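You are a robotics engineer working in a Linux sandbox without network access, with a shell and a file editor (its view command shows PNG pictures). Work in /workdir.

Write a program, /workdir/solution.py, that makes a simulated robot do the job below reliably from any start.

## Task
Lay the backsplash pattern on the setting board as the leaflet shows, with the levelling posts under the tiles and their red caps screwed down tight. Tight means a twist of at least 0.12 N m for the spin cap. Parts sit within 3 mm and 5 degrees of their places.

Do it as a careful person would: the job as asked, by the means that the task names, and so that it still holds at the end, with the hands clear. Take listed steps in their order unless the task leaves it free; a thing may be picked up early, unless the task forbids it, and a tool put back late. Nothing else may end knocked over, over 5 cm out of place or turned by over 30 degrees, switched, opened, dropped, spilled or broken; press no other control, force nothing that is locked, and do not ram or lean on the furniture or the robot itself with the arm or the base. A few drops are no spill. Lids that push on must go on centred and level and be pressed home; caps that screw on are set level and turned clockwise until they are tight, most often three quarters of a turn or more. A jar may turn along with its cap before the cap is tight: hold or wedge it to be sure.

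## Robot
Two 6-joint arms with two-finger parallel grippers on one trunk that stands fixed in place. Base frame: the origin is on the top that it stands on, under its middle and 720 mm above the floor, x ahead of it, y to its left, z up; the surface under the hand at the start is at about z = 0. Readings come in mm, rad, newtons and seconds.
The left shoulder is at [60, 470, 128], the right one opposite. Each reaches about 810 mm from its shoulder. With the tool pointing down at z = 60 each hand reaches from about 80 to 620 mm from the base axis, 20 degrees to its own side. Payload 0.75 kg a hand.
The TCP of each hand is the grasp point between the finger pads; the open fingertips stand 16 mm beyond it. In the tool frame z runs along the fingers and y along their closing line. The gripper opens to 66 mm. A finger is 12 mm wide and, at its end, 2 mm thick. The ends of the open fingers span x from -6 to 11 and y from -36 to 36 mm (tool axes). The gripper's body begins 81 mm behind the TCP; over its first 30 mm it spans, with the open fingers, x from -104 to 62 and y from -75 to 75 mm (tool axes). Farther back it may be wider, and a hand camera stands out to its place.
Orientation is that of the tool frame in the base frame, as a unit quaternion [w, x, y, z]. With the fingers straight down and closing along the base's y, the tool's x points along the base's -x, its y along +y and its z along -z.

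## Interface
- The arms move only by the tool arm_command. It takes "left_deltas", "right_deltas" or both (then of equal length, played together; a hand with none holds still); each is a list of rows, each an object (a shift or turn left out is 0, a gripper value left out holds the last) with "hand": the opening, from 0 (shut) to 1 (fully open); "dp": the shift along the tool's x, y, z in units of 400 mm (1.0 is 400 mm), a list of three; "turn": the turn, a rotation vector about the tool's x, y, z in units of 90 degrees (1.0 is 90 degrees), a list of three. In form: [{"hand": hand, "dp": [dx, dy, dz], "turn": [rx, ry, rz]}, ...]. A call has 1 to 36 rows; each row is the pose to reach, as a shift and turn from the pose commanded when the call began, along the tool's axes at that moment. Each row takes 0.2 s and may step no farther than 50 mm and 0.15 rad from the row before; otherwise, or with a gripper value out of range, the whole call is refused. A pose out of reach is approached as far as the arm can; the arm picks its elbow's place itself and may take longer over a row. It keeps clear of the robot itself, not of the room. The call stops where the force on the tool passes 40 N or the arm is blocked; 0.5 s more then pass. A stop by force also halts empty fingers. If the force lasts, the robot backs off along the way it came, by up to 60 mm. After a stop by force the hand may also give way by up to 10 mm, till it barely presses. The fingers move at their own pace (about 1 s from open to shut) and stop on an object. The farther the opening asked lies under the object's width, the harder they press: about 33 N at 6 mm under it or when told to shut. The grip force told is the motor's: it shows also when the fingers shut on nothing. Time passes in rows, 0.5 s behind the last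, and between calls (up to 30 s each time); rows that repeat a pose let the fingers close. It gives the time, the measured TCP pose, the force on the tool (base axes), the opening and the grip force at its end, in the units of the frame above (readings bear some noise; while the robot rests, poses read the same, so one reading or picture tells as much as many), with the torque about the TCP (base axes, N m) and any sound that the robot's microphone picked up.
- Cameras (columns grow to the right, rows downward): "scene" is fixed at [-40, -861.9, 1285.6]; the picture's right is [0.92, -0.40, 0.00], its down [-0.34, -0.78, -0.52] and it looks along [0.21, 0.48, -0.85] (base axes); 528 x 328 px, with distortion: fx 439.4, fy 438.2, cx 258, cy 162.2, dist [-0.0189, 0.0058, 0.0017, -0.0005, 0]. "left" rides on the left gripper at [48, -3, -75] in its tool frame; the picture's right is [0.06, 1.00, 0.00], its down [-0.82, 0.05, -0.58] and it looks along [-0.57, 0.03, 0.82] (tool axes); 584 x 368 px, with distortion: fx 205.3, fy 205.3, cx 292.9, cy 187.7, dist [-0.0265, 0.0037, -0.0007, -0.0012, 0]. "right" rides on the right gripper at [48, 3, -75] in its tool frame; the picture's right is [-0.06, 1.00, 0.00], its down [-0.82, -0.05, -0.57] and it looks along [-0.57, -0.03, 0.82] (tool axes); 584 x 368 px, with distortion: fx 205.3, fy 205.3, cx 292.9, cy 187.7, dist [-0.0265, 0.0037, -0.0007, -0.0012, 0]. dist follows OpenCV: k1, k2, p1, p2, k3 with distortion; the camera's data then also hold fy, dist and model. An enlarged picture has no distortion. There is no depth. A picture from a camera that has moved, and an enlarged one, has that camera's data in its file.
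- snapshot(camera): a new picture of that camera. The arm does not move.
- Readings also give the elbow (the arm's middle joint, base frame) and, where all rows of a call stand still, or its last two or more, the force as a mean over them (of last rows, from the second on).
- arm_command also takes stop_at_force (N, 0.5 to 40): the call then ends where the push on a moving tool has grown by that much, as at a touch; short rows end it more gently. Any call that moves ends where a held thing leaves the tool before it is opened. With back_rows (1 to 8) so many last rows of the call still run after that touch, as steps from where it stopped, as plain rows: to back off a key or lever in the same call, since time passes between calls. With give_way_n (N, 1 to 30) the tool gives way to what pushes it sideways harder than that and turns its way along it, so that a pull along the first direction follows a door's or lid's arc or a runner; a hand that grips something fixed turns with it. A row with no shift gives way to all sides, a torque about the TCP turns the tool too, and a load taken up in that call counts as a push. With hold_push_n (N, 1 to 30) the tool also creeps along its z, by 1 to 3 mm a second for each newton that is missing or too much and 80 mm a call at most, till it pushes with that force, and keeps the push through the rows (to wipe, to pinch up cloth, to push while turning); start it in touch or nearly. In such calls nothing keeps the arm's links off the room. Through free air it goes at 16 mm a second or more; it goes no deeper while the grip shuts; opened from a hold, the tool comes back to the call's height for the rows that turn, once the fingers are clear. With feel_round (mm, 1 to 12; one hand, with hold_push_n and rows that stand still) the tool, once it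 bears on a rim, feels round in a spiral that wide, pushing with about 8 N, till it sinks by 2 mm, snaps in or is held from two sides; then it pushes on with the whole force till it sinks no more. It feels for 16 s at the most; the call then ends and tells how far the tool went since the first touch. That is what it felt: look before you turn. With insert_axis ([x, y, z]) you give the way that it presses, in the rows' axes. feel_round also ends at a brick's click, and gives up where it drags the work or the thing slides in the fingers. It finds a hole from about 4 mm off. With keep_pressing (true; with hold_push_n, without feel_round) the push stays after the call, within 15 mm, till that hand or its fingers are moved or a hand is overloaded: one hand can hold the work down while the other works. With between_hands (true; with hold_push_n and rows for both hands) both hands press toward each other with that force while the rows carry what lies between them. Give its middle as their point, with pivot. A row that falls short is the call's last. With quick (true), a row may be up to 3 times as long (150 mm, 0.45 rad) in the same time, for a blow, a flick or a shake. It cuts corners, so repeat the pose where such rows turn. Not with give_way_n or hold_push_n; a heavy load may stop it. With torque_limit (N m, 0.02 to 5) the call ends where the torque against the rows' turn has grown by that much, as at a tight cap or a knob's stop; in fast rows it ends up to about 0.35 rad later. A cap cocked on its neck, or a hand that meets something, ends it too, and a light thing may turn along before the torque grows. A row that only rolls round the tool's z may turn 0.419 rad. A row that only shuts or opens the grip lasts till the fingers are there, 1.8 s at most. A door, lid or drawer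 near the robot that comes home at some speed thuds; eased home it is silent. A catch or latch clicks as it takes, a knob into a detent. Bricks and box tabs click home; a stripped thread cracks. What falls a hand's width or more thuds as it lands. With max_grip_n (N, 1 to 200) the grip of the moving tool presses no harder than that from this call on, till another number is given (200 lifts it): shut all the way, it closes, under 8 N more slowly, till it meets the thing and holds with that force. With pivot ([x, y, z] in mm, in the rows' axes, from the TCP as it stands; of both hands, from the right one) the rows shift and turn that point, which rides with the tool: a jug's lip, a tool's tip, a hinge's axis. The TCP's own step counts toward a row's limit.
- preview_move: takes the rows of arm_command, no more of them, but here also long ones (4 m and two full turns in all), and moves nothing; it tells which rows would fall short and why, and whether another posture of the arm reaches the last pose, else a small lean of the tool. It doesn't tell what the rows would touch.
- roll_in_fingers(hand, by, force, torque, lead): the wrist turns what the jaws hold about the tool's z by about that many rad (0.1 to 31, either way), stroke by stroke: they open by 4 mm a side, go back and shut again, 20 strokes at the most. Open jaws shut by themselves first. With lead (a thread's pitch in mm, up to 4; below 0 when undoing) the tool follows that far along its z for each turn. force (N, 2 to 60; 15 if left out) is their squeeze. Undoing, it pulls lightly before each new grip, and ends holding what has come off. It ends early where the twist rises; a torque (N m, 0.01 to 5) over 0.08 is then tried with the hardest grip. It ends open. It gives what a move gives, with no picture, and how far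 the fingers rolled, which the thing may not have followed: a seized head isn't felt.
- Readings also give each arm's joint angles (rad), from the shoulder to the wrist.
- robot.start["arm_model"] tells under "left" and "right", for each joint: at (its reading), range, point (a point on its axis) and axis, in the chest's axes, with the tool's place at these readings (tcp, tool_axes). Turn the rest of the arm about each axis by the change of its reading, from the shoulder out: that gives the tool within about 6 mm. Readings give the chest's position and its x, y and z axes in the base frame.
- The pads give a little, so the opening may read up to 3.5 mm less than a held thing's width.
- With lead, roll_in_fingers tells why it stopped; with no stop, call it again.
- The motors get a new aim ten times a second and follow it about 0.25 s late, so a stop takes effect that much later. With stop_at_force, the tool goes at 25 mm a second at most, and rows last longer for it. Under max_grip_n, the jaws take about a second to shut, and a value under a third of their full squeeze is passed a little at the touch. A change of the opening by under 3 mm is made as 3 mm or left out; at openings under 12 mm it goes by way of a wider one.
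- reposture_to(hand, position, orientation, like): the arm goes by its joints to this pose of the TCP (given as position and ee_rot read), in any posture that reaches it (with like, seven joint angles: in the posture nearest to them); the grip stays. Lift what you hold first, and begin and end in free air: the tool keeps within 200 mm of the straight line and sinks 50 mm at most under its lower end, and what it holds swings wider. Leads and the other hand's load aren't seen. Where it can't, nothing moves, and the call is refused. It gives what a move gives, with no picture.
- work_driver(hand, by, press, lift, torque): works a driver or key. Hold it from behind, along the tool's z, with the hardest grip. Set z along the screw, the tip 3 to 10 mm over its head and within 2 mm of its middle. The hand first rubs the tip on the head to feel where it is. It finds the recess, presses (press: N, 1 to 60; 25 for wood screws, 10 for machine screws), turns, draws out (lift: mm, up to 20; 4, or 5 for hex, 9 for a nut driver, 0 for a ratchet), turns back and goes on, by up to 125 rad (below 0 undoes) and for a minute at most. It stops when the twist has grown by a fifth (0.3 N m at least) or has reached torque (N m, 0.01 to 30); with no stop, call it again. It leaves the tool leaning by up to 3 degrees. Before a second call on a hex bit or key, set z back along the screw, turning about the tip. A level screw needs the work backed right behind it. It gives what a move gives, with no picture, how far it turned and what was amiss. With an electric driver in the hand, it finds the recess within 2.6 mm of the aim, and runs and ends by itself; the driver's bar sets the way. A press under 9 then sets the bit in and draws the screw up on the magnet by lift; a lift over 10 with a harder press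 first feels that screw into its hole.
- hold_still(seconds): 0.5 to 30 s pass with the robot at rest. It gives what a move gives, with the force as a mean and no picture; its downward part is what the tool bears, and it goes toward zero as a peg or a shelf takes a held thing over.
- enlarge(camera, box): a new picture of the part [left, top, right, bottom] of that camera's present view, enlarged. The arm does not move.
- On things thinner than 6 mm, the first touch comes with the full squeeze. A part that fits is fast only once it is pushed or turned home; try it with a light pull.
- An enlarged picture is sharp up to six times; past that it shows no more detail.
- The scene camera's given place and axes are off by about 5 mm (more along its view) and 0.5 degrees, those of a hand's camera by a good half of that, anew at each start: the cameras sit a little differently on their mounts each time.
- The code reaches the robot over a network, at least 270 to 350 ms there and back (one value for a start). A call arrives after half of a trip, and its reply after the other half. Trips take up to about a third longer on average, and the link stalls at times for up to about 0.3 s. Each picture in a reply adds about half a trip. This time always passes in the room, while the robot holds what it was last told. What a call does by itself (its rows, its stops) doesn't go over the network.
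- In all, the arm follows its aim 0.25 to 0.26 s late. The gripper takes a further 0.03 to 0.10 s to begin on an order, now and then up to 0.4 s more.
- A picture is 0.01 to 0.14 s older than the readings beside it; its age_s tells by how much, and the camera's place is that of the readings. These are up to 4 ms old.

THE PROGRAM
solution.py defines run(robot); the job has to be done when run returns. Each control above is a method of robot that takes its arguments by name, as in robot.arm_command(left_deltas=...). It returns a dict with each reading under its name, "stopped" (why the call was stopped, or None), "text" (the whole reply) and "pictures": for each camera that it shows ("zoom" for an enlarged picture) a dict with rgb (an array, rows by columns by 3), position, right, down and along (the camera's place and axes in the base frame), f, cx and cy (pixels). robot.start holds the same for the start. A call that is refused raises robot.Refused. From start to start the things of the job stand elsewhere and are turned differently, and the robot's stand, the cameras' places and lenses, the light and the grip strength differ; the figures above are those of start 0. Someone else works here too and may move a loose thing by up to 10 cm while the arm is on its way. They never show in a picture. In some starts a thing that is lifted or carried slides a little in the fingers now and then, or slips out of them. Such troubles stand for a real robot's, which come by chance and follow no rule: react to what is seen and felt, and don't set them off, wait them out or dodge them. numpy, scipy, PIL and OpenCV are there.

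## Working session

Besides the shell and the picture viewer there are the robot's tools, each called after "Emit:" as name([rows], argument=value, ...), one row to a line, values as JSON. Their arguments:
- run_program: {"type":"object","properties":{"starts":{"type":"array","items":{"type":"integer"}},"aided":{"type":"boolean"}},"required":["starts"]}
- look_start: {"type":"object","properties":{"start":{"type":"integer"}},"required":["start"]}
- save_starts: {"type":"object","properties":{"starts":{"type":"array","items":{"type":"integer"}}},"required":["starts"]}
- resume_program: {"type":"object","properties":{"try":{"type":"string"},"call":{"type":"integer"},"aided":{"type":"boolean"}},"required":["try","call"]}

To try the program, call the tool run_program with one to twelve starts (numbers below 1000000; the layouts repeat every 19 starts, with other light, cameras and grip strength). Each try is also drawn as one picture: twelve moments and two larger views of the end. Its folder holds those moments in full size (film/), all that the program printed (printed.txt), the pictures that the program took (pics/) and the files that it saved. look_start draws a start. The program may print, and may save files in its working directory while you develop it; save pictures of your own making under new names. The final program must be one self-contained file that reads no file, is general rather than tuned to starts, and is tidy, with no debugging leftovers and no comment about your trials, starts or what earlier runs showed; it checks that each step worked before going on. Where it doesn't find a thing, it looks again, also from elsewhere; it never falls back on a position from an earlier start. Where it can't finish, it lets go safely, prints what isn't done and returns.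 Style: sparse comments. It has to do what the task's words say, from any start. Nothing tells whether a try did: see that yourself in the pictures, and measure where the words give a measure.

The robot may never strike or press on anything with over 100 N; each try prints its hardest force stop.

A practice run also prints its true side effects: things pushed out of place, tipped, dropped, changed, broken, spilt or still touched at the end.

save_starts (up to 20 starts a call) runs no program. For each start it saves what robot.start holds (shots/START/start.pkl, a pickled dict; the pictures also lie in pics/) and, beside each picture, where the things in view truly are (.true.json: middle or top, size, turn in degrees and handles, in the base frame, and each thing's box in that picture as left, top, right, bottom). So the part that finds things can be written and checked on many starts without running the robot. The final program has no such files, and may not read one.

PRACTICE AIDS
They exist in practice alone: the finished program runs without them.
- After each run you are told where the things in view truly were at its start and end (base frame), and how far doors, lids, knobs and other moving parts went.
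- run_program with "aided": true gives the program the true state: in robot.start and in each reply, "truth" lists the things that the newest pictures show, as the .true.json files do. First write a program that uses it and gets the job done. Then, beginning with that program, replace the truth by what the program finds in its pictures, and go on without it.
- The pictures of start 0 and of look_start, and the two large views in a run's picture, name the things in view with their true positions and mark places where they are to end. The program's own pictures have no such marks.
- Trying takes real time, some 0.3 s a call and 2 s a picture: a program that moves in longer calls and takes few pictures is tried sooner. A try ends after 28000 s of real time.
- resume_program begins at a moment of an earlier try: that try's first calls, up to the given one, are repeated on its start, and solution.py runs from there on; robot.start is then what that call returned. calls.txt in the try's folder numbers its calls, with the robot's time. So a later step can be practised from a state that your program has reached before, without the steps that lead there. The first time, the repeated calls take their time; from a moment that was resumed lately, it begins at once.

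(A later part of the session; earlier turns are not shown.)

Emit:
run_program(starts=[2,4,5,6,7,8,9,10,11,12,13,15], aided=true)

```text
start 2: the program ran to its end; ended at 1116 s after 537 calls; force stops 0; side effects: none; picture: runs/014_start2/film.png
truly, at the start (base frame, mm): white long tile middle [103.0, 330.0, 6.0], turned 18.0 degrees; green long tile middle [187.0, -350.0, 6.0], turned 159.0 degrees; orange square tile middle [246.0, 139.0, 6.0], turned -101.0 degrees; blue square tile middle [188.0, -175.0, 6.0], turned 20.0 degrees; white long tile middle [523.0, -425.0, 6.0], turned -113.0 degrees; green long tile middle [166.0, 1.0, 6.0], turned -143.0 degrees; green long tile middle [272.0, 375.0, 6.0], turned -107.0 degrees; orange square tile middle [430.0, 326.0, 6.0], turned -80.0 degrees; white long tile middle [282.0, -497.0, 6.0], turned 14.0 degrees; blue pencil trim middle [506.0, 153.0, 10.0], turned -88.0 degrees; blue pencil trim middle [316.0, -379.0, 10.0], turned -74.0 degrees; levelling post middle [440.0, 244.0, 18.0], turned 113.0 degrees; levelling post middle [486.0, -90.0, 18.0], turned 43.0 degrees; levelling post middle [562.0, 228.0, 18.0], turned -103.0 degrees; spin cap middle [270.0, -605.0, 15.0], turned -137.0 degrees; spin cap middle [119.0, -208.0, 15.0], turned -90.0 degrees
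truly, at the end (base frame, mm): white long tile middle [103.0, 330.0, 6.0], turned 18.0 degrees; green long tile middle [187.0, -350.0, 6.0], turned 159.0 degrees; orange square tile middle [381.0, -100.0, 28.0], turned -90.0 degrees; blue square tile middle [328.0, 6.0, 28.0], turned 90.0 degrees; white long tile middle [523.0, -425.0, 6.0], turned -113.0 degrees; green long tile middle [382.0, -20.0, 28.0], turned -90.0 degrees; green long tile middle [272.0, 375.0, 6.0], turned -107.0 degrees; orange square tile middle [430.0, 326.0, 6.0], turned -80.0 degrees; white long tile middle [381.0, -179.0, 28.0], turned -90.0 degrees; blue pencil trim middle [420.0, -166.0, 32.0], turned -90.0 degrees; blue pencil trim middle [420.0, -33.0, 32.0], turned -90.0 degrees; levelling post middle [302.0, -206.0, 37.0], turned 90.0 degrees; levelling post middle [355.0, -153.0, 37.0], turned -90.0 degrees; spin cap middle [270.0, -605.0, 15.0], turned -137.0 degrees; spin cap middle [119.0, -208.0, 15.0], turned -90.0 degrees; spin cap middle [487.0, 16.0, 15.0], turned 132.0 degrees
FAIL 9 Trouble('a long tile could not be brought into its place')
real 1501

start 4: the program ran to its end; ended at 1846 s after 900 calls; force stops 0; side effects: none; picture: runs/014_start4/film.png
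truly, at the start (base frame, mm): white long tile middle [613.0, 211.0, 6.0], turned 114.0 degrees; green long tile middle [525.0, -511.0, 6.0], turned -28.0 degrees; orange square tile middle [202.0, 135.0, 6.0], turned 157.0 degrees; blue square tile middle [403.0, -478.0, 6.0], turned -129.0 degrees; white long tile middle [219.0, -291.0, 6.0], turned 125.0 degrees; green long tile middle [248.0, 286.0, 6.0], turned 131.0 degrees; green long tile middle [494.0, 339.0, 6.0], turned -151.0 degrees; orange square tile middle [351.0, 240.0, 6.0], turned -159.0 degrees; white long tile middle [254.0, -599.0, 6.0], turned -90.0 degrees; blue pencil trim middle [478.0, 154.0, 10.0], turned -178.0 degrees; blue pencil trim middle [473.0, -281.0, 10.0], turned -20.0 degrees; levelling post middle [535.0, 52.0, 18.0], turned -8.0 degrees; levelling post middle [520.0, -365.0, 18.0], turned 60.0 degrees; spin cap middle [322.0, -393.0, 15.0], turned -98.0 degrees; spin cap middle [488.0, -208.0, 15.0], turned 74.0 degrees; spin cap middle [213.0, 23.0, 15.0], turned -157.0 degrees
truly, at the end (base frame, mm): white long tile middle [275.0, -20.0, 28.0], turned 90.0 degrees; green long tile middle [382.0, -20.0, 28.0], turned 90.0 degrees; orange square tile middle [382.0, -100.0, 28.0], turned 179.0 degrees; blue square tile middle [329.0, 6.0, 28.0], turned 1.0 degrees; white long tile middle [329.0, -74.0, 28.0], turned 89.0 degrees; green long tile middle [328.0, -180.0, 28.0], turned 90.0 degrees; green long tile middle [275.0, -126.0, 28.0], turned 90.0 degrees; orange square tile middle [275.0, -207.0, 28.0], turned 90.0 degrees; white long tile middle [382.0, -179.0, 28.0], turned 89.0 degrees; blue pencil trim middle [420.0, -166.0, 32.0], turned 90.0 degrees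; blue pencil trim middle [420.0, -33.0, 32.0], turned -90.0 degrees; spin cap middle [303.0, -205.0, 49.0], turned -80.0 degrees; spin cap middle [302.0, -47.0, 49.0], turned 110.0 degrees; spin cap middle [355.0, -153.0, 49.0], turned -125.0 degrees
real 2410

start 5: the program ran to its end; ended at 2037 s after 941 calls; force stops 0; side effects: none; picture: runs/014_start5/film.png
truly, at the start (base frame, mm): white long tile middle [286.0, 236.0, 6.0], turned -130.0 degrees; green long tile middle [149.0, -252.0, 6.0], turned -136.0 degrees; orange square tile middle [351.0, 93.0, 6.0], turned -139.0 degrees; blue square tile middle [523.0, -108.0, 6.0], turned -109.0 degrees; white long tile middle [315.0, -311.0, 6.0], turned -171.0 degrees; green long tile middle [273.0, 393.0, 6.0], turned 44.0 degrees; green long tile middle [167.0, 87.0, 6.0], turned 2.0 degrees; orange square tile middle [499.0, 195.0, 6.0], turned 93.0 degrees; white long tile middle [237.0, -449.0, 6.0], turned -11.0 degrees; blue pencil trim middle [607.0, 257.0, 10.0], turned -29.0 degrees; blue pencil trim middle [372.0, -588.0, 10.0], turned 92.0 degrees; levelling post middle [503.0, 92.0, 18.0], turned -52.0 degrees; levelling post middle [444.0, 100.0, 18.0], turned 38.0 degrees; levelling post middle [581.0, -361.0, 18.0], turned 35.0 degrees; spin cap middle [410.0, -318.0, 15.0], turned 46.0 degrees; spin cap middle [511.0, -223.0, 15.0], turned 102.0 degrees
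truly, at the end (base frame, mm): white long tile middle [275.0, -20.0, 28.0], turned -90.0 degrees; green long tile middle [382.0, -21.0, 28.0], turned -90.0 degrees; orange square tile middle [382.0, -100.0, 28.0], turned 179.0 degrees; blue square tile middle [329.0, 6.0, 28.0], turned -180.0 degrees; white long tile middle [329.0, -74.0, 28.0], turned -90.0 degrees; green long tile middle [275.0, -126.0, 28.0], turned -90.0 degrees; green long tile middle [328.0, -179.0, 28.0], turned -90.0 degrees; orange square tile middle [275.0, -206.0, 28.0], turned -90.0 degrees; white long tile middle [382.0, -179.0, 28.0], turned 89.0 degrees; blue pencil trim middle [420.0, -166.0, 32.0], turned -90.0 degrees; blue pencil trim middle [420.0, -33.0, 32.0], turned -90.0 degrees; levelling post middle [302.0, -46.0, 37.0], turned -90.0 degrees; levelling post middle [356.0, -152.0, 37.0], turned -91.0 degrees; levelling post middle [302.0, -205.0, 37.0], turned -90.0 degrees; spin cap middle [302.0, -46.0, 49.0], turned 83.0 degrees; spin cap middle [302.0, -205.0, 49.0], turned 96.0 degrees
real 2548

start 6: the program ran to its end; ended at 1736 s after 809 calls; force stops 0; side effects: none; picture: runs/014_start6/film.png
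truly, at the start (base frame, mm): white long tile middle [246.0, 215.0, 6.0], turned 153.0 degrees; green long tile middle [500.0, -417.0, 6.0], turned 93.0 degrees; orange square tile middle [501.0, 219.0, 6.0], turned -132.0 degrees; blue square tile middle [314.0, -246.0, 6.0], turned 169.0 degrees; white long tile middle [191.0, -284.0, 6.0], turned 29.0 degrees; green long tile middle [349.0, 335.0, 6.0], turned -10.0 degrees; green long tile middle [407.0, 443.0, 6.0], turned 6.0 degrees; orange square tile middle [520.0, 91.0, 6.0], turned 51.0 degrees; white long tile middle [336.0, -519.0, 6.0], turned 169.0 degrees; blue pencil trim middle [562.0, 343.0, 10.0], turned -137.0 degrees; blue pencil trim middle [506.0, -148.0, 10.0], turned 103.0 degrees; levelling post middle [487.0, -17.0, 18.0], turned -21.0 degrees; levelling post middle [411.0, -215.0, 18.0], turned -77.0 degrees; levelling post middle [399.0, -302.0, 18.0], turned 109.0 degrees; spin cap middle [134.0, -75.0, 15.0], turned 110.0 degrees; spin cap middle [300.0, -344.0, 15.0], turned 79.0 degrees
truly, at the end (base frame, mm): white long tile middle [276.0, 80.0, 28.0], turned 90.0 degrees; green long tile middle [328.0, -80.0, 28.0], turned -90.0 degrees; orange square tile middle [382.0, 0.0, 28.0], turned 89.0 degrees; blue square tile middle [329.0, 106.0, 28.0], turned -179.0 degrees; white long tile middle [329.0, 27.0, 28.0], turned 90.0 degrees; green long tile middle [275.0, -26.0, 28.0], turned -90.0 degrees; green long tile middle [382.0, 79.0, 28.0], turned -90.0 degrees; orange square tile middle [275.0, -107.0, 28.0], turned -90.0 degrees; white long tile middle [382.0, -79.0, 28.0], turned -90.0 degrees; blue pencil trim middle [420.0, 67.0, 32.0], turned 90.0 degrees;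 blue pencil trim middle [420.0, -66.0, 32.0], turned 90.0 degrees; levelling post middle [355.0, -53.0, 37.0], turned -93.0 degrees; spin cap middle [302.0, 53.0, 49.0], turned 119.0 degrees; spin cap middle [303.0, -105.0, 49.0], turned 118.0 degrees; spin cap middle [355.0, -53.0, 49.0], turned 175.0 degrees
real 2199

start 7: the program ran to its end; ended at 1704 s after 829 calls; force stops 0; side effects: none; picture: runs/014_start7/film.png
truly, at the start (base frame, mm): white long tile middle [428.0, 9.0, 6.0], turned -84.0 degrees; green long tile middle [251.0, -259.0, 6.0], turned -6.0 degrees; orange square tile middle [332.0, 249.0, 6.0], turned 61.0 degrees; blue square tile middle [99.0, -197.0, 6.0], turned -62.0 degrees; white long tile middle [247.0, -359.0, 6.0], turned 13.0 degrees; green long tile middle [193.0, 242.0, 6.0], turned -27.0 degrees; green long tile middle [216.0, 396.0, 6.0], turned -41.0 degrees; orange square tile middle [445.0, 242.0, 6.0], turned 105.0 degrees; white long tile middle [265.0, -525.0, 6.0], turned -95.0 degrees; blue pencil trim middle [380.0, 147.0, 10.0], turned 12.0 degrees; blue pencil trim middle [362.0, -358.0, 10.0], turned -74.0 degrees; levelling post middle [419.0, -226.0, 18.0], turned -135.0 degrees; levelling post middle [487.0, 71.0, 18.0], turned -173.0 degrees; levelling post middle [477.0, -196.0, 18.0], turned -58.0 degrees; spin cap middle [532.0, -301.0, 15.0], turned 88.0 degrees; spin cap middle [472.0, -352.0, 15.0], turned -86.0 degrees
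truly, at the end (base frame, mm): white long tile middle [225.0, 30.0, 28.0], turned 89.0 degrees; green long tile middle [278.0, -130.0, 28.0], turned 90.0 degrees; orange square tile middle [332.0, -50.0, 28.0], turned 0.0 degrees; blue square tile middle [279.0, 56.0, 28.0], turned -91.0 degrees; white long tile middle [332.0, -130.0, 28.0], turned 90.0 degrees; green long tile middle [225.0, -76.0, 28.0], turned -90.0 degrees; green long tile middle [331.0, 30.0, 28.0], turned -90.0 degrees; orange square tile middle [225.0, -156.0, 28.0], turned -90.0 degrees; white long tile middle [278.0, -24.0, 28.0], turned 90.0 degrees; blue pencil trim middle [370.0, 16.0, 32.0], turned -90.0 degrees; blue pencil trim middle [370.0, -116.0, 32.0], turned -90.0 degrees; levelling post middle [306.0, -102.0, 37.0], turned 90.0 degrees; spin cap middle [252.0, -156.0, 49.0], turned 54.0 degrees; spin cap middle [252.0, 3.0, 49.0], turned -56.0 degrees; spin cap middle [306.0, -102.0, 49.0], turned 170.0 degrees
real 2200

start 8: the program ran to its end; ended at 2149 s after 1030 calls; force stops 0; side effects: none; picture: runs/014_start8/film.png
truly, at the start (base frame, mm): white long tile middle [352.0, 313.0, 6.0], turned -93.0 degrees; green long tile middle [437.0, -211.0, 6.0], turned -86.0 degrees; orange square tile middle [208.0, 207.0, 6.0], turned -163.0 degrees; blue square tile middle [522.0, -416.0, 6.0], turned 132.0 degrees; white long tile middle [535.0, -251.0, 6.0], turned 12.0 degrees; green long tile middle [457.0, 190.0, 6.0], turned 18.0 degrees; green long tile middle [379.0, 492.0, 6.0], turned 162.0 degrees; orange square tile middle [490.0, 100.0, 6.0], turned -160.0 degrees; white long tile middle [210.0, -267.0, 6.0], turned -28.0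 degrees; blue pencil trim middle [547.0, 336.0, 10.0], turned 92.0 degrees; blue pencil trim middle [228.0, -175.0, 10.0], turned 177.0 degrees; levelling post middle [156.0, 20.0, 18.0], turned 178.0 degrees; levelling post middle [370.0, -227.0, 18.0], turned -30.0 degrees; levelling post middle [205.0, 78.0, 18.0], turned 95.0 degrees; spin cap middle [207.0, -370.0, 15.0], turned 6.0 degrees; spin cap middle [380.0, -380.0, 15.0], turned -112.0 degrees
truly, at the end (base frame, mm): white long tile middle [329.0, 26.0, 28.0], turned 90.0 degrees; green long tile middle [328.0, -80.0, 28.0], turned -91.0 degrees; orange square tile middle [382.0, -1.0, 28.0], turned 180.0 degrees; blue square tile middle [329.0, 107.0, 28.0], turned -180.0 degrees; white long tile middle [275.0, 80.0, 28.0], turned 90.0 degrees; green long tile middle [275.0, -26.0, 28.0], turned 90.0 degrees; green long tile middle [382.0, 79.0, 28.0], turned 90.0 degrees; orange square tile middle [276.0, -106.0, 28.0], turned 179.0 degrees; white long tile middle [381.0, -80.0, 28.0], turned 89.0 degrees; blue pencil trim middle [420.0, 66.0, 32.0], turned 90.0 degrees; blue pencil trim middle [420.0, -66.0, 32.0], turned -90.0 degrees; levelling post middle [355.0, -53.0, 37.0], turned -91.0 degrees; levelling post middle [302.0, 53.0, 37.0], turned 87.0 degrees; spin cap middle [302.0, -106.0, 49.0], turned 17.0 degrees; spin cap middle [355.0, -53.0, 49.0], turned -98.0 degrees; spin cap middle [302.0, 53.0, 49.0], turned -144.0 degrees
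real 2663

start 9: the program ran to its end; ended at 1759 s after 841 calls; force stops 0; side effects: none; picture: runs/014_start9/film.png
truly, at the start (base frame, mm): white long tile middle [221.0, 603.0, 6.0], turned -17.0 degrees; green long tile middle [209.0, -301.0, 6.0], turned -161.0 degrees; orange square tile middle [521.0, 473.0, 6.0], turned -177.0 degrees; blue square tile middle [141.0, -34.0, 6.0], turned -119.0 degrees; white long tile middle [278.0, -187.0, 6.0], turned -23.0 degrees; green long tile middle [326.0, 302.0, 6.0], turned 25.0 degrees; green long tile middle [323.0, 426.0, 6.0], turned -22.0 degrees; orange square tile middle [453.0, 353.0, 6.0], turned 67.0 degrees; white long tile middle [562.0, -355.0, 6.0], turned 76.0 degrees; blue pencil trim middle [379.0, 537.0, 10.0], turned -10.0 degrees; blue pencil trim middle [418.0, -379.0, 10.0], turned -139.0 degrees; levelling post middle [483.0, -115.0, 18.0], turned 80.0 degrees; levelling post middle [374.0, -128.0, 18.0], turned -89.0 degrees; levelling post middle [536.0, 64.0, 18.0], turned 4.0 degrees; spin cap middle [524.0, -19.0, 15.0], turned 166.0 degrees; spin cap middle [496.0, -246.0, 15.0], turned 80.0 degrees
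truly, at the end (base frame, mm): white long tile middle [382.0, 21.0, 28.0], turned -90.0 degrees; green long tile middle [275.0, 74.0, 28.0], turned -90.0 degrees; orange square tile middle [382.0, 99.0, 28.0], turned 90.0 degrees; blue square tile middle [329.0, 206.0, 28.0], turned -90.0 degrees; white long tile middle [275.0, 180.0, 28.0], turned 90.0 degrees; green long tile middle [328.0, 21.0, 28.0], turned -90.0 degrees; green long tile middle [382.0, 180.0, 28.0], turned -90.0 degrees; orange square tile middle [275.0, -6.0, 28.0], turned 90.0 degrees; white long tile middle [328.0, 127.0, 28.0], turned -90.0 degrees; blue pencil trim middle [420.0, 166.0, 32.0], turned -89.0 degrees; blue pencil trim middle [420.0, 34.0, 32.0], turned -90.0 degrees; levelling post middle [355.0, 47.0, 37.0], turned 89.0 degrees; levelling post middle [302.0, -6.0, 37.0], turned -92.0 degrees; levelling post middle [303.0, 152.0, 37.0], turned -90.0 degrees; spin cap middle [355.0, 47.0, 49.0], turned -119.0 degrees; spin cap middle [302.0, -6.0, 49.0], turned 115.0 degrees
real 2252

start 10: the program ran to its end; ended at 1942 s after 877 calls; force stops 0; side effects: none; picture: runs/014_start10/film.png
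truly, at the start (base frame, mm): white long tile middle [178.0, 309.0, 6.0], turned -69.0 degrees; green long tile middle [356.0, -93.0, 6.0], turned -170.0 degrees; orange square tile middle [502.0, 168.0, 6.0], turned -173.0 degrees; blue square tile middle [211.0, -254.0, 6.0], turned -45.0 degrees; white long tile middle [453.0, -392.0, 6.0], turned -175.0 degrees; green long tile middle [303.0, 372.0, 6.0], turned -175.0 degrees; green long tile middle [232.0, 490.0, 6.0], turned 106.0 degrees; orange square tile middle [476.0, 455.0, 6.0], turned -160.0 degrees; white long tile middle [329.0, -247.0, 6.0], turned 178.0 degrees; blue pencil trim middle [440.0, 287.0, 10.0], turned -48.0 degrees; blue pencil trim middle [183.0, -127.0, 10.0], turned -11.0 degrees; levelling post middle [517.0, -67.0, 18.0], turned 36.0 degrees; levelling post middle [355.0, -178.0, 18.0], turned -126.0 degrees; levelling post middle [539.0, -155.0, 18.0], turned 58.0 degrees; spin cap middle [549.0, -238.0, 15.0], turned 46.0 degrees; spin cap middle [361.0, -364.0, 15.0], turned 84.0 degrees
truly, at the end (base frame, mm): white long tile middle [381.0, 21.0, 28.0], turned -90.0 degrees; green long tile middle [328.0, 21.0, 28.0], turned -90.0 degrees; orange square tile middle [275.0, -6.0, 28.0], turned -90.0 degrees; blue square tile middle [329.0, 207.0, 28.0], turned 90.0 degrees; white long tile middle [329.0, 126.0, 28.0], turned 90.0 degrees; green long tile middle [382.0, 179.0, 28.0], turned 90.0 degrees; green long tile middle [275.0, 74.0, 28.0], turned -90.0 degrees; orange square tile middle [382.0, 100.0, 28.0], turned 90.0 degrees; white long tile middle [275.0, 179.0, 28.0], turned -90.0 degrees; blue pencil trim middle [420.0, 167.0, 32.0], turned -90.0 degrees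; blue pencil trim middle [420.0, 33.0, 32.0], turned 90.0 degrees; levelling post middle [303.0, 153.0, 37.0], turned -90.0 degrees; levelling post middle [302.0, -6.0, 37.0], turned -90.0 degrees; spin cap middle [355.0, 47.0, 49.0], turned 147.0 degrees; spin cap middle [302.0, -6.0, 49.0], turned 122.0 degrees; spin cap middle [303.0, 153.0, 49.0], turned 16.0 degrees
real 2385

start 11: the program ran to its end; ended at 1844 s after 878 calls; force stops 0; side effects: none; picture: runs/014_start11/film.png
truly, at the start (base frame, mm): white long tile middle [293.0, 205.0, 6.0], turned 33.0 degrees; green long tile middle [156.0, -221.0, 6.0], turned 165.0 degrees; orange square tile middle [494.0, -29.0, 6.0], turned -167.0 degrees; blue square tile middle [299.0, -394.0, 6.0], turned 90.0 degrees; white long tile middle [523.0, -410.0, 6.0], turned 55.0 degrees; green long tile middle [529.0, 418.0, 6.0], turned 74.0 degrees; green long tile middle [323.0, 529.0, 6.0], turned -92.0 degrees; orange square tile middle [373.0, 348.0, 6.0], turned -3.0 degrees; white long tile middle [200.0, -411.0, 6.0], turned -59.0 degrees; blue pencil trim middle [438.0, 249.0, 10.0], turned -29.0 degrees; blue pencil trim middle [271.0, -252.0, 10.0], turned -69.0 degrees; levelling post middle [526.0, -154.0, 18.0], turned 145.0 degrees; levelling post middle [486.0, 84.0, 18.0], turned 138.0 degrees; levelling post middle [505.0, 171.0, 18.0], turned 51.0 degrees; spin cap middle [413.0, -326.0, 15.0], turned 18.0 degrees; spin cap middle [526.0, -258.0, 15.0], turned -2.0 degrees
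truly, at the end (base frame, mm): white long tile middle [329.0, 26.0, 28.0], turned -90.0 degrees; green long tile middle [328.0, -80.0, 28.0], turned -90.0 degrees; orange square tile middle [275.0, -106.0, 28.0], turned 180.0 degrees; blue square tile middle [329.0, 106.0, 28.0], turned -179.0 degrees; white long tile middle [382.0, -79.0, 28.0], turned 90.0 degrees; green long tile middle [276.0, -26.0, 28.0], turned -90.0 degrees; green long tile middle [382.0, 79.0, 28.0], turned 90.0 degrees; orange square tile middle [381.0, 0.0, 28.0], turned -90.0 degrees; white long tile middle [276.0, 80.0, 28.0], turned -90.0 degrees; blue pencil trim middle [420.0, 66.0, 32.0], turned -90.0 degrees; blue pencil trim middle [420.0, -66.0, 32.0], turned -90.0 degrees; levelling post middle [302.0, -105.0, 37.0], turned 90.0 degrees; levelling post middle [356.0, -53.0, 37.0], turned 90.0 degrees; levelling post middle [302.0, 53.0, 37.0], turned -92.0 degrees; spin cap middle [302.0, -105.0, 49.0], turned 31.0 degrees; spin cap middle [356.0, -53.0, 49.0], turned 36.0 degrees
real 2274

start 12: the program ran to its end; ended at 748 s after 382 calls; force stops 0; side effects: none; picture: runs/014_start12/film.png
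truly, at the start (base frame, mm): white long tile middle [340.0, 310.0, 6.0], turned -110.0 degrees; green long tile middle [509.0, -327.0, 6.0], turned -86.0 degrees; orange square tile middle [145.0, 147.0, 6.0], turned -3.0 degrees; blue square tile middle [247.0, -299.0, 6.0], turned 52.0 degrees; white long tile middle [158.0, -339.0, 6.0], turned 107.0 degrees; green long tile middle [178.0, 298.0, 6.0], turned -5.0 degrees; green long tile middle [248.0, 427.0, 6.0], turned -105.0 degrees; orange square tile middle [422.0, 556.0, 6.0], turned 55.0 degrees; white long tile middle [356.0, -392.0, 6.0], turned 76.0 degrees; blue pencil trim middle [463.0, 347.0, 10.0], turned 7.0 degrees; blue pencil trim middle [496.0, -168.0, 10.0], turned 65.0 degrees; levelling post middle [468.0, 408.0, 18.0], turned -121.0 degrees; levelling post middle [528.0, 99.0, 18.0], turned 61.0 degrees; levelling post middle [323.0, -88.0, 18.0], turned -76.0 degrees; spin cap middle [410.0, -146.0, 15.0], turned -29.0 degrees; spin cap middle [487.0, 10.0, 15.0], turned -22.0 degrees
truly, at the end (base frame, mm): white long tile middle [340.0, 310.0, 6.0], turned -110.0 degrees; green long tile middle [509.0, -327.0, 6.0], turned -86.0 degrees; orange square tile middle [145.0, 147.0, 6.0], turned -3.0 degrees; blue square tile middle [247.0, -299.0, 6.0], turned 52.0 degrees; white long tile middle [158.0, -339.0, 6.0], turned 107.0 degrees; green long tile middle [178.0, 298.0, 6.0], turned -5.0 degrees; green long tile middle [248.0, 427.0, 6.0], turned -105.0 degrees; orange square tile middle [422.0, 556.0, 6.0], turned 55.0 degrees; white long tile middle [356.0, -392.0, 6.0], turned 76.0 degrees; blue pencil trim middle [463.0, 347.0, 10.0], turned 7.0 degrees; blue pencil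 trim middle [496.0, -168.0, 10.0], turned 65.0 degrees; levelling post middle [301.0, 153.0, 37.0], turned 90.0 degrees; levelling post middle [528.0, 99.0, 18.0], turned 61.0 degrees; levelling post middle [301.0, -7.0, 37.0], turned -90.0 degrees; spin cap middle [410.0, -146.0, 15.0], turned -29.0 degrees; spin cap middle [487.0, 10.0, 15.0], turned -22.0 degrees
FAIL 2 Trouble('no levelling post was found that a hand can take')
real 1082

start 13: the program ran to its end; ended at 1816 s after 887 calls; force stops 0; side effects: none; picture: runs/014_start13/film.png
truly, at the start (base frame, mm): white long tile middle [202.0, 282.0, 6.0], turned 108.0 degrees; green long tile middle [289.0, -205.0, 6.0], turned 149.0 degrees; orange square tile middle [486.0, 238.0, 6.0], turned -168.0 degrees; blue square tile middle [203.0, -494.0, 6.0], turned 9.0 degrees; white long tile middle [341.0, -367.0, 6.0], turned -97.0 degrees; green long tile middle [302.0, 535.0, 6.0], turned -121.0 degrees; green long tile middle [313.0, 206.0, 6.0], turned -76.0 degrees; orange square tile middle [342.0, 353.0, 6.0], turned 119.0 degrees; white long tile middle [120.0, -287.0, 6.0], turned -103.0 degrees; blue pencil trim middle [487.0, 76.0, 10.0], turned -70.0 degrees; blue pencil trim middle [420.0, -295.0, 10.0], turned -106.0 degrees; levelling post middle [409.0, 274.0, 18.0], turned 36.0 degrees; levelling post middle [436.0, -196.0, 18.0], turned -1.0 degrees; levelling post middle [412.0, 202.0, 18.0], turned -134.0 degrees; spin cap middle [517.0, -44.0, 15.0], turned 22.0 degrees; spin cap middle [592.0, -263.0, 15.0], turned -55.0 degrees
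truly, at the end (base frame, mm): white long tile middle [329.0, 24.0, 31.0], turned 90.0 degrees; green long tile middle [328.0, -80.0, 28.0], turned -90.0 degrees; orange square tile middle [381.0, -1.0, 28.0], turned -180.0 degrees; blue square tile middle [329.0, 106.0, 28.0], turned 90.0 degrees; white long tile middle [275.0, 75.0, 31.0], turned 90.0 degrees; green long tile middle [275.0, -27.0, 28.0], turned 90.0 degrees; green long tile middle [382.0, 79.0, 28.0], turned -90.0 degrees; orange square tile middle [275.0, -106.0, 28.0], turned 0.0 degrees; white long tile middle [382.0, -79.0, 28.0], turned -90.0 degrees; blue pencil trim middle [420.0, 66.0, 32.0], turned -90.0 degrees; blue pencil trim middle [420.0, -66.0, 32.0], turned -90.0 degrees; levelling post middle [302.0, 53.0, 40.0], turned -93.0 degrees; levelling post middle [355.0, -53.0, 37.0], turned -91.0 degrees; spin cap middle [355.0, -53.0, 49.0], turned 16.0 degrees; spin cap middle [302.0, -105.0, 49.0], turned -110.0 degrees; spin cap middle [303.0, 54.0, 52.0], turned -104.0 degrees
real 2323

start 15: the program ran to its end; ended at 1621 s after 784 calls; force stops 0; side effects: none; picture: runs/014_start15/film.png
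truly, at the start (base frame, mm): white long tile middle [104.0, 120.0, 6.0], turned 5.0 degrees; green long tile middle [352.0, -212.0, 6.0], turned -51.0 degrees; orange square tile middle [184.0, 204.0, 6.0], turned 84.0 degrees; blue square tile middle [352.0, -469.0, 6.0], turned -96.0 degrees; white long tile middle [205.0, -293.0, 6.0], turned 89.0 degrees; green long tile middle [378.0, 417.0, 6.0], turned 149.0 degrees; green long tile middle [190.0, 336.0, 6.0], turned 66.0 degrees; orange square tile middle [274.0, 196.0, 6.0], turned -10.0 degrees; white long tile middle [472.0, -439.0, 6.0], turned -112.0 degrees; blue pencil trim middle [489.0, 276.0, 10.0], turned -34.0 degrees; blue pencil trim middle [144.0, -151.0, 10.0], turned 154.0 degrees; levelling post middle [478.0, 87.0, 18.0], turned 130.0 degrees; levelling post middle [482.0, -36.0, 18.0], turned -93.0 degrees; levelling post middle [533.0, -44.0, 18.0], turned 50.0 degrees; spin cap middle [585.0, -330.0, 15.0], turned 145.0 degrees; spin cap middle [265.0, -370.0, 15.0], turned -1.0 degrees
truly, at the end (base frame, mm): white long tile middle [328.0, 26.0, 28.0], turned -90.0 degrees; green long tile middle [329.0, -80.0, 28.0], turned -90.0 degrees; orange square tile middle [381.0, 0.0, 28.0], turned 90.0 degrees; blue square tile middle [328.0, 107.0, 28.0], turned 0.0 degrees; white long tile middle [382.0, -80.0, 28.0], turned 89.0 degrees; green long tile middle [382.0, 79.0, 28.0], turned 90.0 degrees; green long tile middle [275.0, -26.0, 28.0], turned -90.0 degrees; orange square tile middle [275.0, -106.0, 28.0], turned -90.0 degrees; white long tile middle [275.0, 80.0, 28.0], turned 90.0 degrees; blue pencil trim middle [420.0, 66.0, 32.0], turned -90.0 degrees; blue pencil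 trim middle [420.0, -66.0, 32.0], turned 90.0 degrees; levelling post middle [303.0, 53.0, 37.0], turned 89.0 degrees; spin cap middle [302.0, -106.0, 49.0], turned 174.0 degrees; spin cap middle [355.0, -53.0, 49.0], turned 14.0 degrees; spin cap middle [303.0, 53.0, 49.0], turned 121.0 degrees
real 2101
```

```bash
cd /workdir
python3 dev/odd.py 014 2 12 13 | cut -c1-150
```

```text
===== 2 layout 2
stock None 16 [('po', 440, 243, 0.95), ('po', 563, 226, 0.71
[0 call 75] 150 post [486 -90] right (0, 0.12) 14 7.0 8 0.4 to [301 -47] True
 post down [-1.42 -0.66 -6.5 -0.31 0.26 0.09]
 post miss 5 [0.29 0.74 0.39]
 post down [-0.05 -0.45 -1.68 0.06 0.15 -0.4 ]
[4 call 268] 547 trim [506 151] left (-20, 0.0) 14 7.0 8 0.1 to [110  84] False
 in hand share 0.51 [0. 0. 0. 0. 0. 0.] 17.4
[5 call 318] 661 green [166   0] right (-8, 0.0) 14 7.0 8 0.0 to [381 -21] True
 tile miss [-0.28 -0.9 -1.33] down [-1.1 -2.01 -2.85 -0.27 0.23 -0.43]
[6 call 366] 743 orange [245 138] right (0, 0.36) 14 7.0 8 2.6 to [ 381 -100] True
 pick miss [0.17 2.56 2.17] opening 47.1
 tile miss [-0.33 -0.5 -0.67] down [ 0.49 -0.78 -2.45 -0.45 -0.38 0.02]
 tile miss [0.04 0.08 0.09] down [-0.39 -0.39 -3.3 -0.15 -0.1 0.3 ]
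 tile miss [ 0.02 -0.16 0.87] down [-0.34 -0.37 -2.69 -0.13 -0.1 0.49]
 search 9 2 share 0.63 [ 0.48 0.5 -0.72 -0.21 -0.34 -0.3 ] z 21.3
[7 call 412] 826 white [ 281 -496] right (-8, 0.0) 14 7.0 8 0.0 to [ 380 -180] True
 pick miss [-0.12 -0.26 -2.74] opening 62.0
[9 call 483] 972 white [104 329] left (-36, 0.12) 14 7.0 2 19.4 to [134 -12] False
 go stopped ["left hand out of reach, approached as far as the arm can: row 14 (row 14: the arm would meet the robot's body; short by 3.0 mm and 0.0 r
 BLOCKED the left hand did not get where it should
[9 call 483] 986 white [104 329] left (-8, -0.24) 8 4.0 2 24.8 to [328 -74] True
 go stopped ["left hand out of reach, approached as far as the arm can: row 2 (row 2: the arm would meet the robot's body; short by 1.0 mm and 0.105 r
 BLOCKED the left hand did not get where it should
[9 call 483] 988 white [104 329] left (-36, 0.24) 14 7.0 2 20.0 to [134 -12] False
 go stopped ["left hand out of reach, approached as far as the arm can: row 23 (row 23: the arm would meet the robot's body; short by 2.0 mm and 0.122
 BLOCKED the left hand did not get where it should
[9 call 483] 995 white [104 329] left (-8, -0.24) 8 4.0 2 25.4 to [328 -74] True
 go stopped ["left hand out of reach, approached as far as the arm can: row 15 (row 15: the arm would meet the robot's body; short by 2.0 mm and 0.14 
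 BLOCKED the left hand did not get where it should
[9 call 483] 1000 white [104 329] left (36, -0.12) 14 7.0 2 20.5 to [134  12] False
 pick miss [ -0.83 -0.97 -49.5 ] opening 61.8
[9 call 483] 1015 white [103 328] left (36, -0.12) 14 7.0 2 21.0 to [134  12] False
 go stopped ["left hand out of reach, approached as far as the arm can: row 26 (row 26: the arm would meet the robot's body; short by 5.0 mm and 0.157
 BLOCKED the left hand did not get where it should
[9 call 483] 1023 white [103 328] left (-36, 0.48) 14 7.0 8 19.9 to [158   0] False
 pick miss [ 0.49 -0.01 -41.28] opening 61.6
[9 call 483] 1036 white [103 328] left (36, -0.36) 14 7.0 8 21.8 to [146  12] False
 pick miss [ -0.79 -0.15 -43.21] opening 61.8
[9 call 483] 1053 white [102 328] left (10, 0.24) 14 7.0 2 27.3 to [328 -74] True
 pick miss [ 2.24 2.01 -48.06] opening 61.8
[9 call 483] 1070 white [103 329] left (10, 0.24) 8 4.0 2 28.8 to [328 -74] True
 go stopped ["left hand out of reach, approached as far as the arm can: row 4 (row 4: the arm would meet the robot's body; short by 2.0 mm and 0.105 r
 BLOCKED the left hand did not get where it should
[9 call 483] 1079 white [103 329] left (-36, 0.0) 14 7.0 2 25.6 to [134 -12] False
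 go stopped ["left hand out of reach, approached as far as the arm can: row 2 (row 2: the arm would meet the robot's body; short by 14.0 mm and 0.07 r
 BLOCKED the left hand did not get where it should
[9 call 483] 1082 white [103 329] left (-36, 0.6) 14 7.0 8 22.5 to [134 -12] False
 pick miss [ -0.31 0.79 -47.99] opening 62.0
[9 call 483] 1094 white [104 329] left (36, -0.36) 14 7.0 8 22.6 to [146  12] False
 go stopped ["left hand out of reach, approached as far as the arm can: row 26 (row 26: the arm would meet the robot's body; short by 2.0 mm and 0.14 
 BLOCKED the left hand did not get where it should
[9 call 483] 1101 white [104 329] left (-36, 0.0) 14 7.0 2 27.5 to [134 -12] False
 go stopped ["left hand out of reach, approached as far as the arm can: row 1 (row 1: the arm would meet the robot's body; short by 6.0 mm and 0.052 r
 go stopped ["left hand out of reach, approached as far as the arm can: row 4 (row 4: the arm would meet the robot's body; short by 5.0 mm and 0.0 rad
 BLOCKED the left hand did not get where it should
[9 call 483] 1110 white [104 329] left (-8, 0.48) 14 7.0 2 27.9 to [134 -12] False
 go stopped ["left hand out of reach, approached as far as the arm can: row 5 (row 5: the arm would meet the robot's body; short by 6.0 mm and 0.14 ra
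 BLOCKED the left hand did not get where it should
[9 call 483] 1113 white [104 329] left (-8, -0.24) 8 4.0 2 34.0 to [328 -74] True
 go stopped ["left hand out of reach, approached as far as the arm can: row 2 (row 2: the arm would meet the robot's body; short by 2.0 mm and 0.157 r
 BLOCKED the left hand did not get where it should
Traceback (most recent call last):
 File "solution.py", line 1722, in run
 checkpoint(job); job.put(kind, job.board @ seat(kind, x, y))
 ~~~~~~~^^^^^^^^^^^^^^^^^^^^^^^^^^^^^^^^^^^^
 File "solution.py", line 1689, in put
 raise Trouble('a %s could not be brought into its place' % KINDS[kind].name)
<run_path>.Trouble: a long tile could not be brought into its place
picks 29 end 9 call 483
===== 12 layout 12
[2 call 135] 213 post [321 -84] right (0, 0.0) 14 7.0 8 0.1 to [300  -3] True
stock None 15 [('po', 525, 103, 0.52), ('tr', 494, -163, 0.7
stock None 15 [('po', 526, 102, 0.48), ('tr', 458, 351, 0.79
stock None 15 [('po', 523, 103, 0.51), ('tr', 458, 351, 0.77
stock None 15 [('po', 525, 103, 0.59), ('tr', 494, -163, 0.8
stock None 15 [('po', 525, 102, 0.51), ('tr', 459, 351, 0.8)
stock None 15 [('po', 523, 103, 0.48), ('tr', 458, 351, 0.78
Traceback (most recent call last):
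 File "solution.py", line 1722, in run
 checkpoint(job); job.put(kind, job.board @ seat(kind, x, y))
 ~~~~~~~^^^^^^^^^^^^^^^^^^^^^^^^^^^^^^^^^^^^
 File "solution.py", line 1686, in put
 self.fetch(kind, place)
 ~~~~~~~~~~^^^^^^^^^^^^^
 File "solution.py", line 1652, in fetch
 raise Trouble('no %s was found that a hand can take' % KINDS[kind].name)
<run_path>.Trouble: no levelling post was found that a hand can take
picks 2 end 2 call 135
===== 13 layout 13
calibrated left 7 [ 0. 0.47 0.07 -4.58 0.74 4.28] [348.06 10.92 21.19]
[1 call 104] 221 post [ 446 -190] right (0, 0.0) 14 7.0 8 0.0 to [ 310 -101] True
 in hand share 0.84 [ 0.25 0.01 -4.78 -0.04 -0.1 0.02] 2.4
[2 call 138] 288 post [417 206] left (0, -0.12) 14 7.0 8 0.5 to [362 -48] True
 post down [-1.42 0.26 -2.85 0.17 0.27 0.11]
 post miss 5 [ 1.29 0.28 -0.43]
[4 call 225] 434 trim [ 430 -290] right (-20, 0.0) 14 7.0 8 0.1 to [427 -60] True
 in hand share 0.93 [ 1.58 -0.09 -3.48 0.02 -2.44 0. ] 17.2
[14 call 576] 1146 cap [563 317] left ((-2.7), 0.0) 14 7.0 8 0.0 to [308  57] True
 search 9 2 share 0.92 [-6.03 -1.09 2.04 -0.22 0.5 0. ] z 36.0
 sits False
[16 call 796] 1609 cap [524 -37] right ((-2.7), 0.24) 14 7.0 8 2.2 to [ 422 -324] False
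 pick miss [0.74 0.44 3.59] opening 23.2
[16 call 796] 1651 cap [ 421 -323] right ((-2.7), 0.0) 14 7.0 8 0.0 to [362 -48] True
 cap down [-0.25 -0.78 -8.52 -0.23 0.07 0.02]
picks 20 end 17 call 883
```

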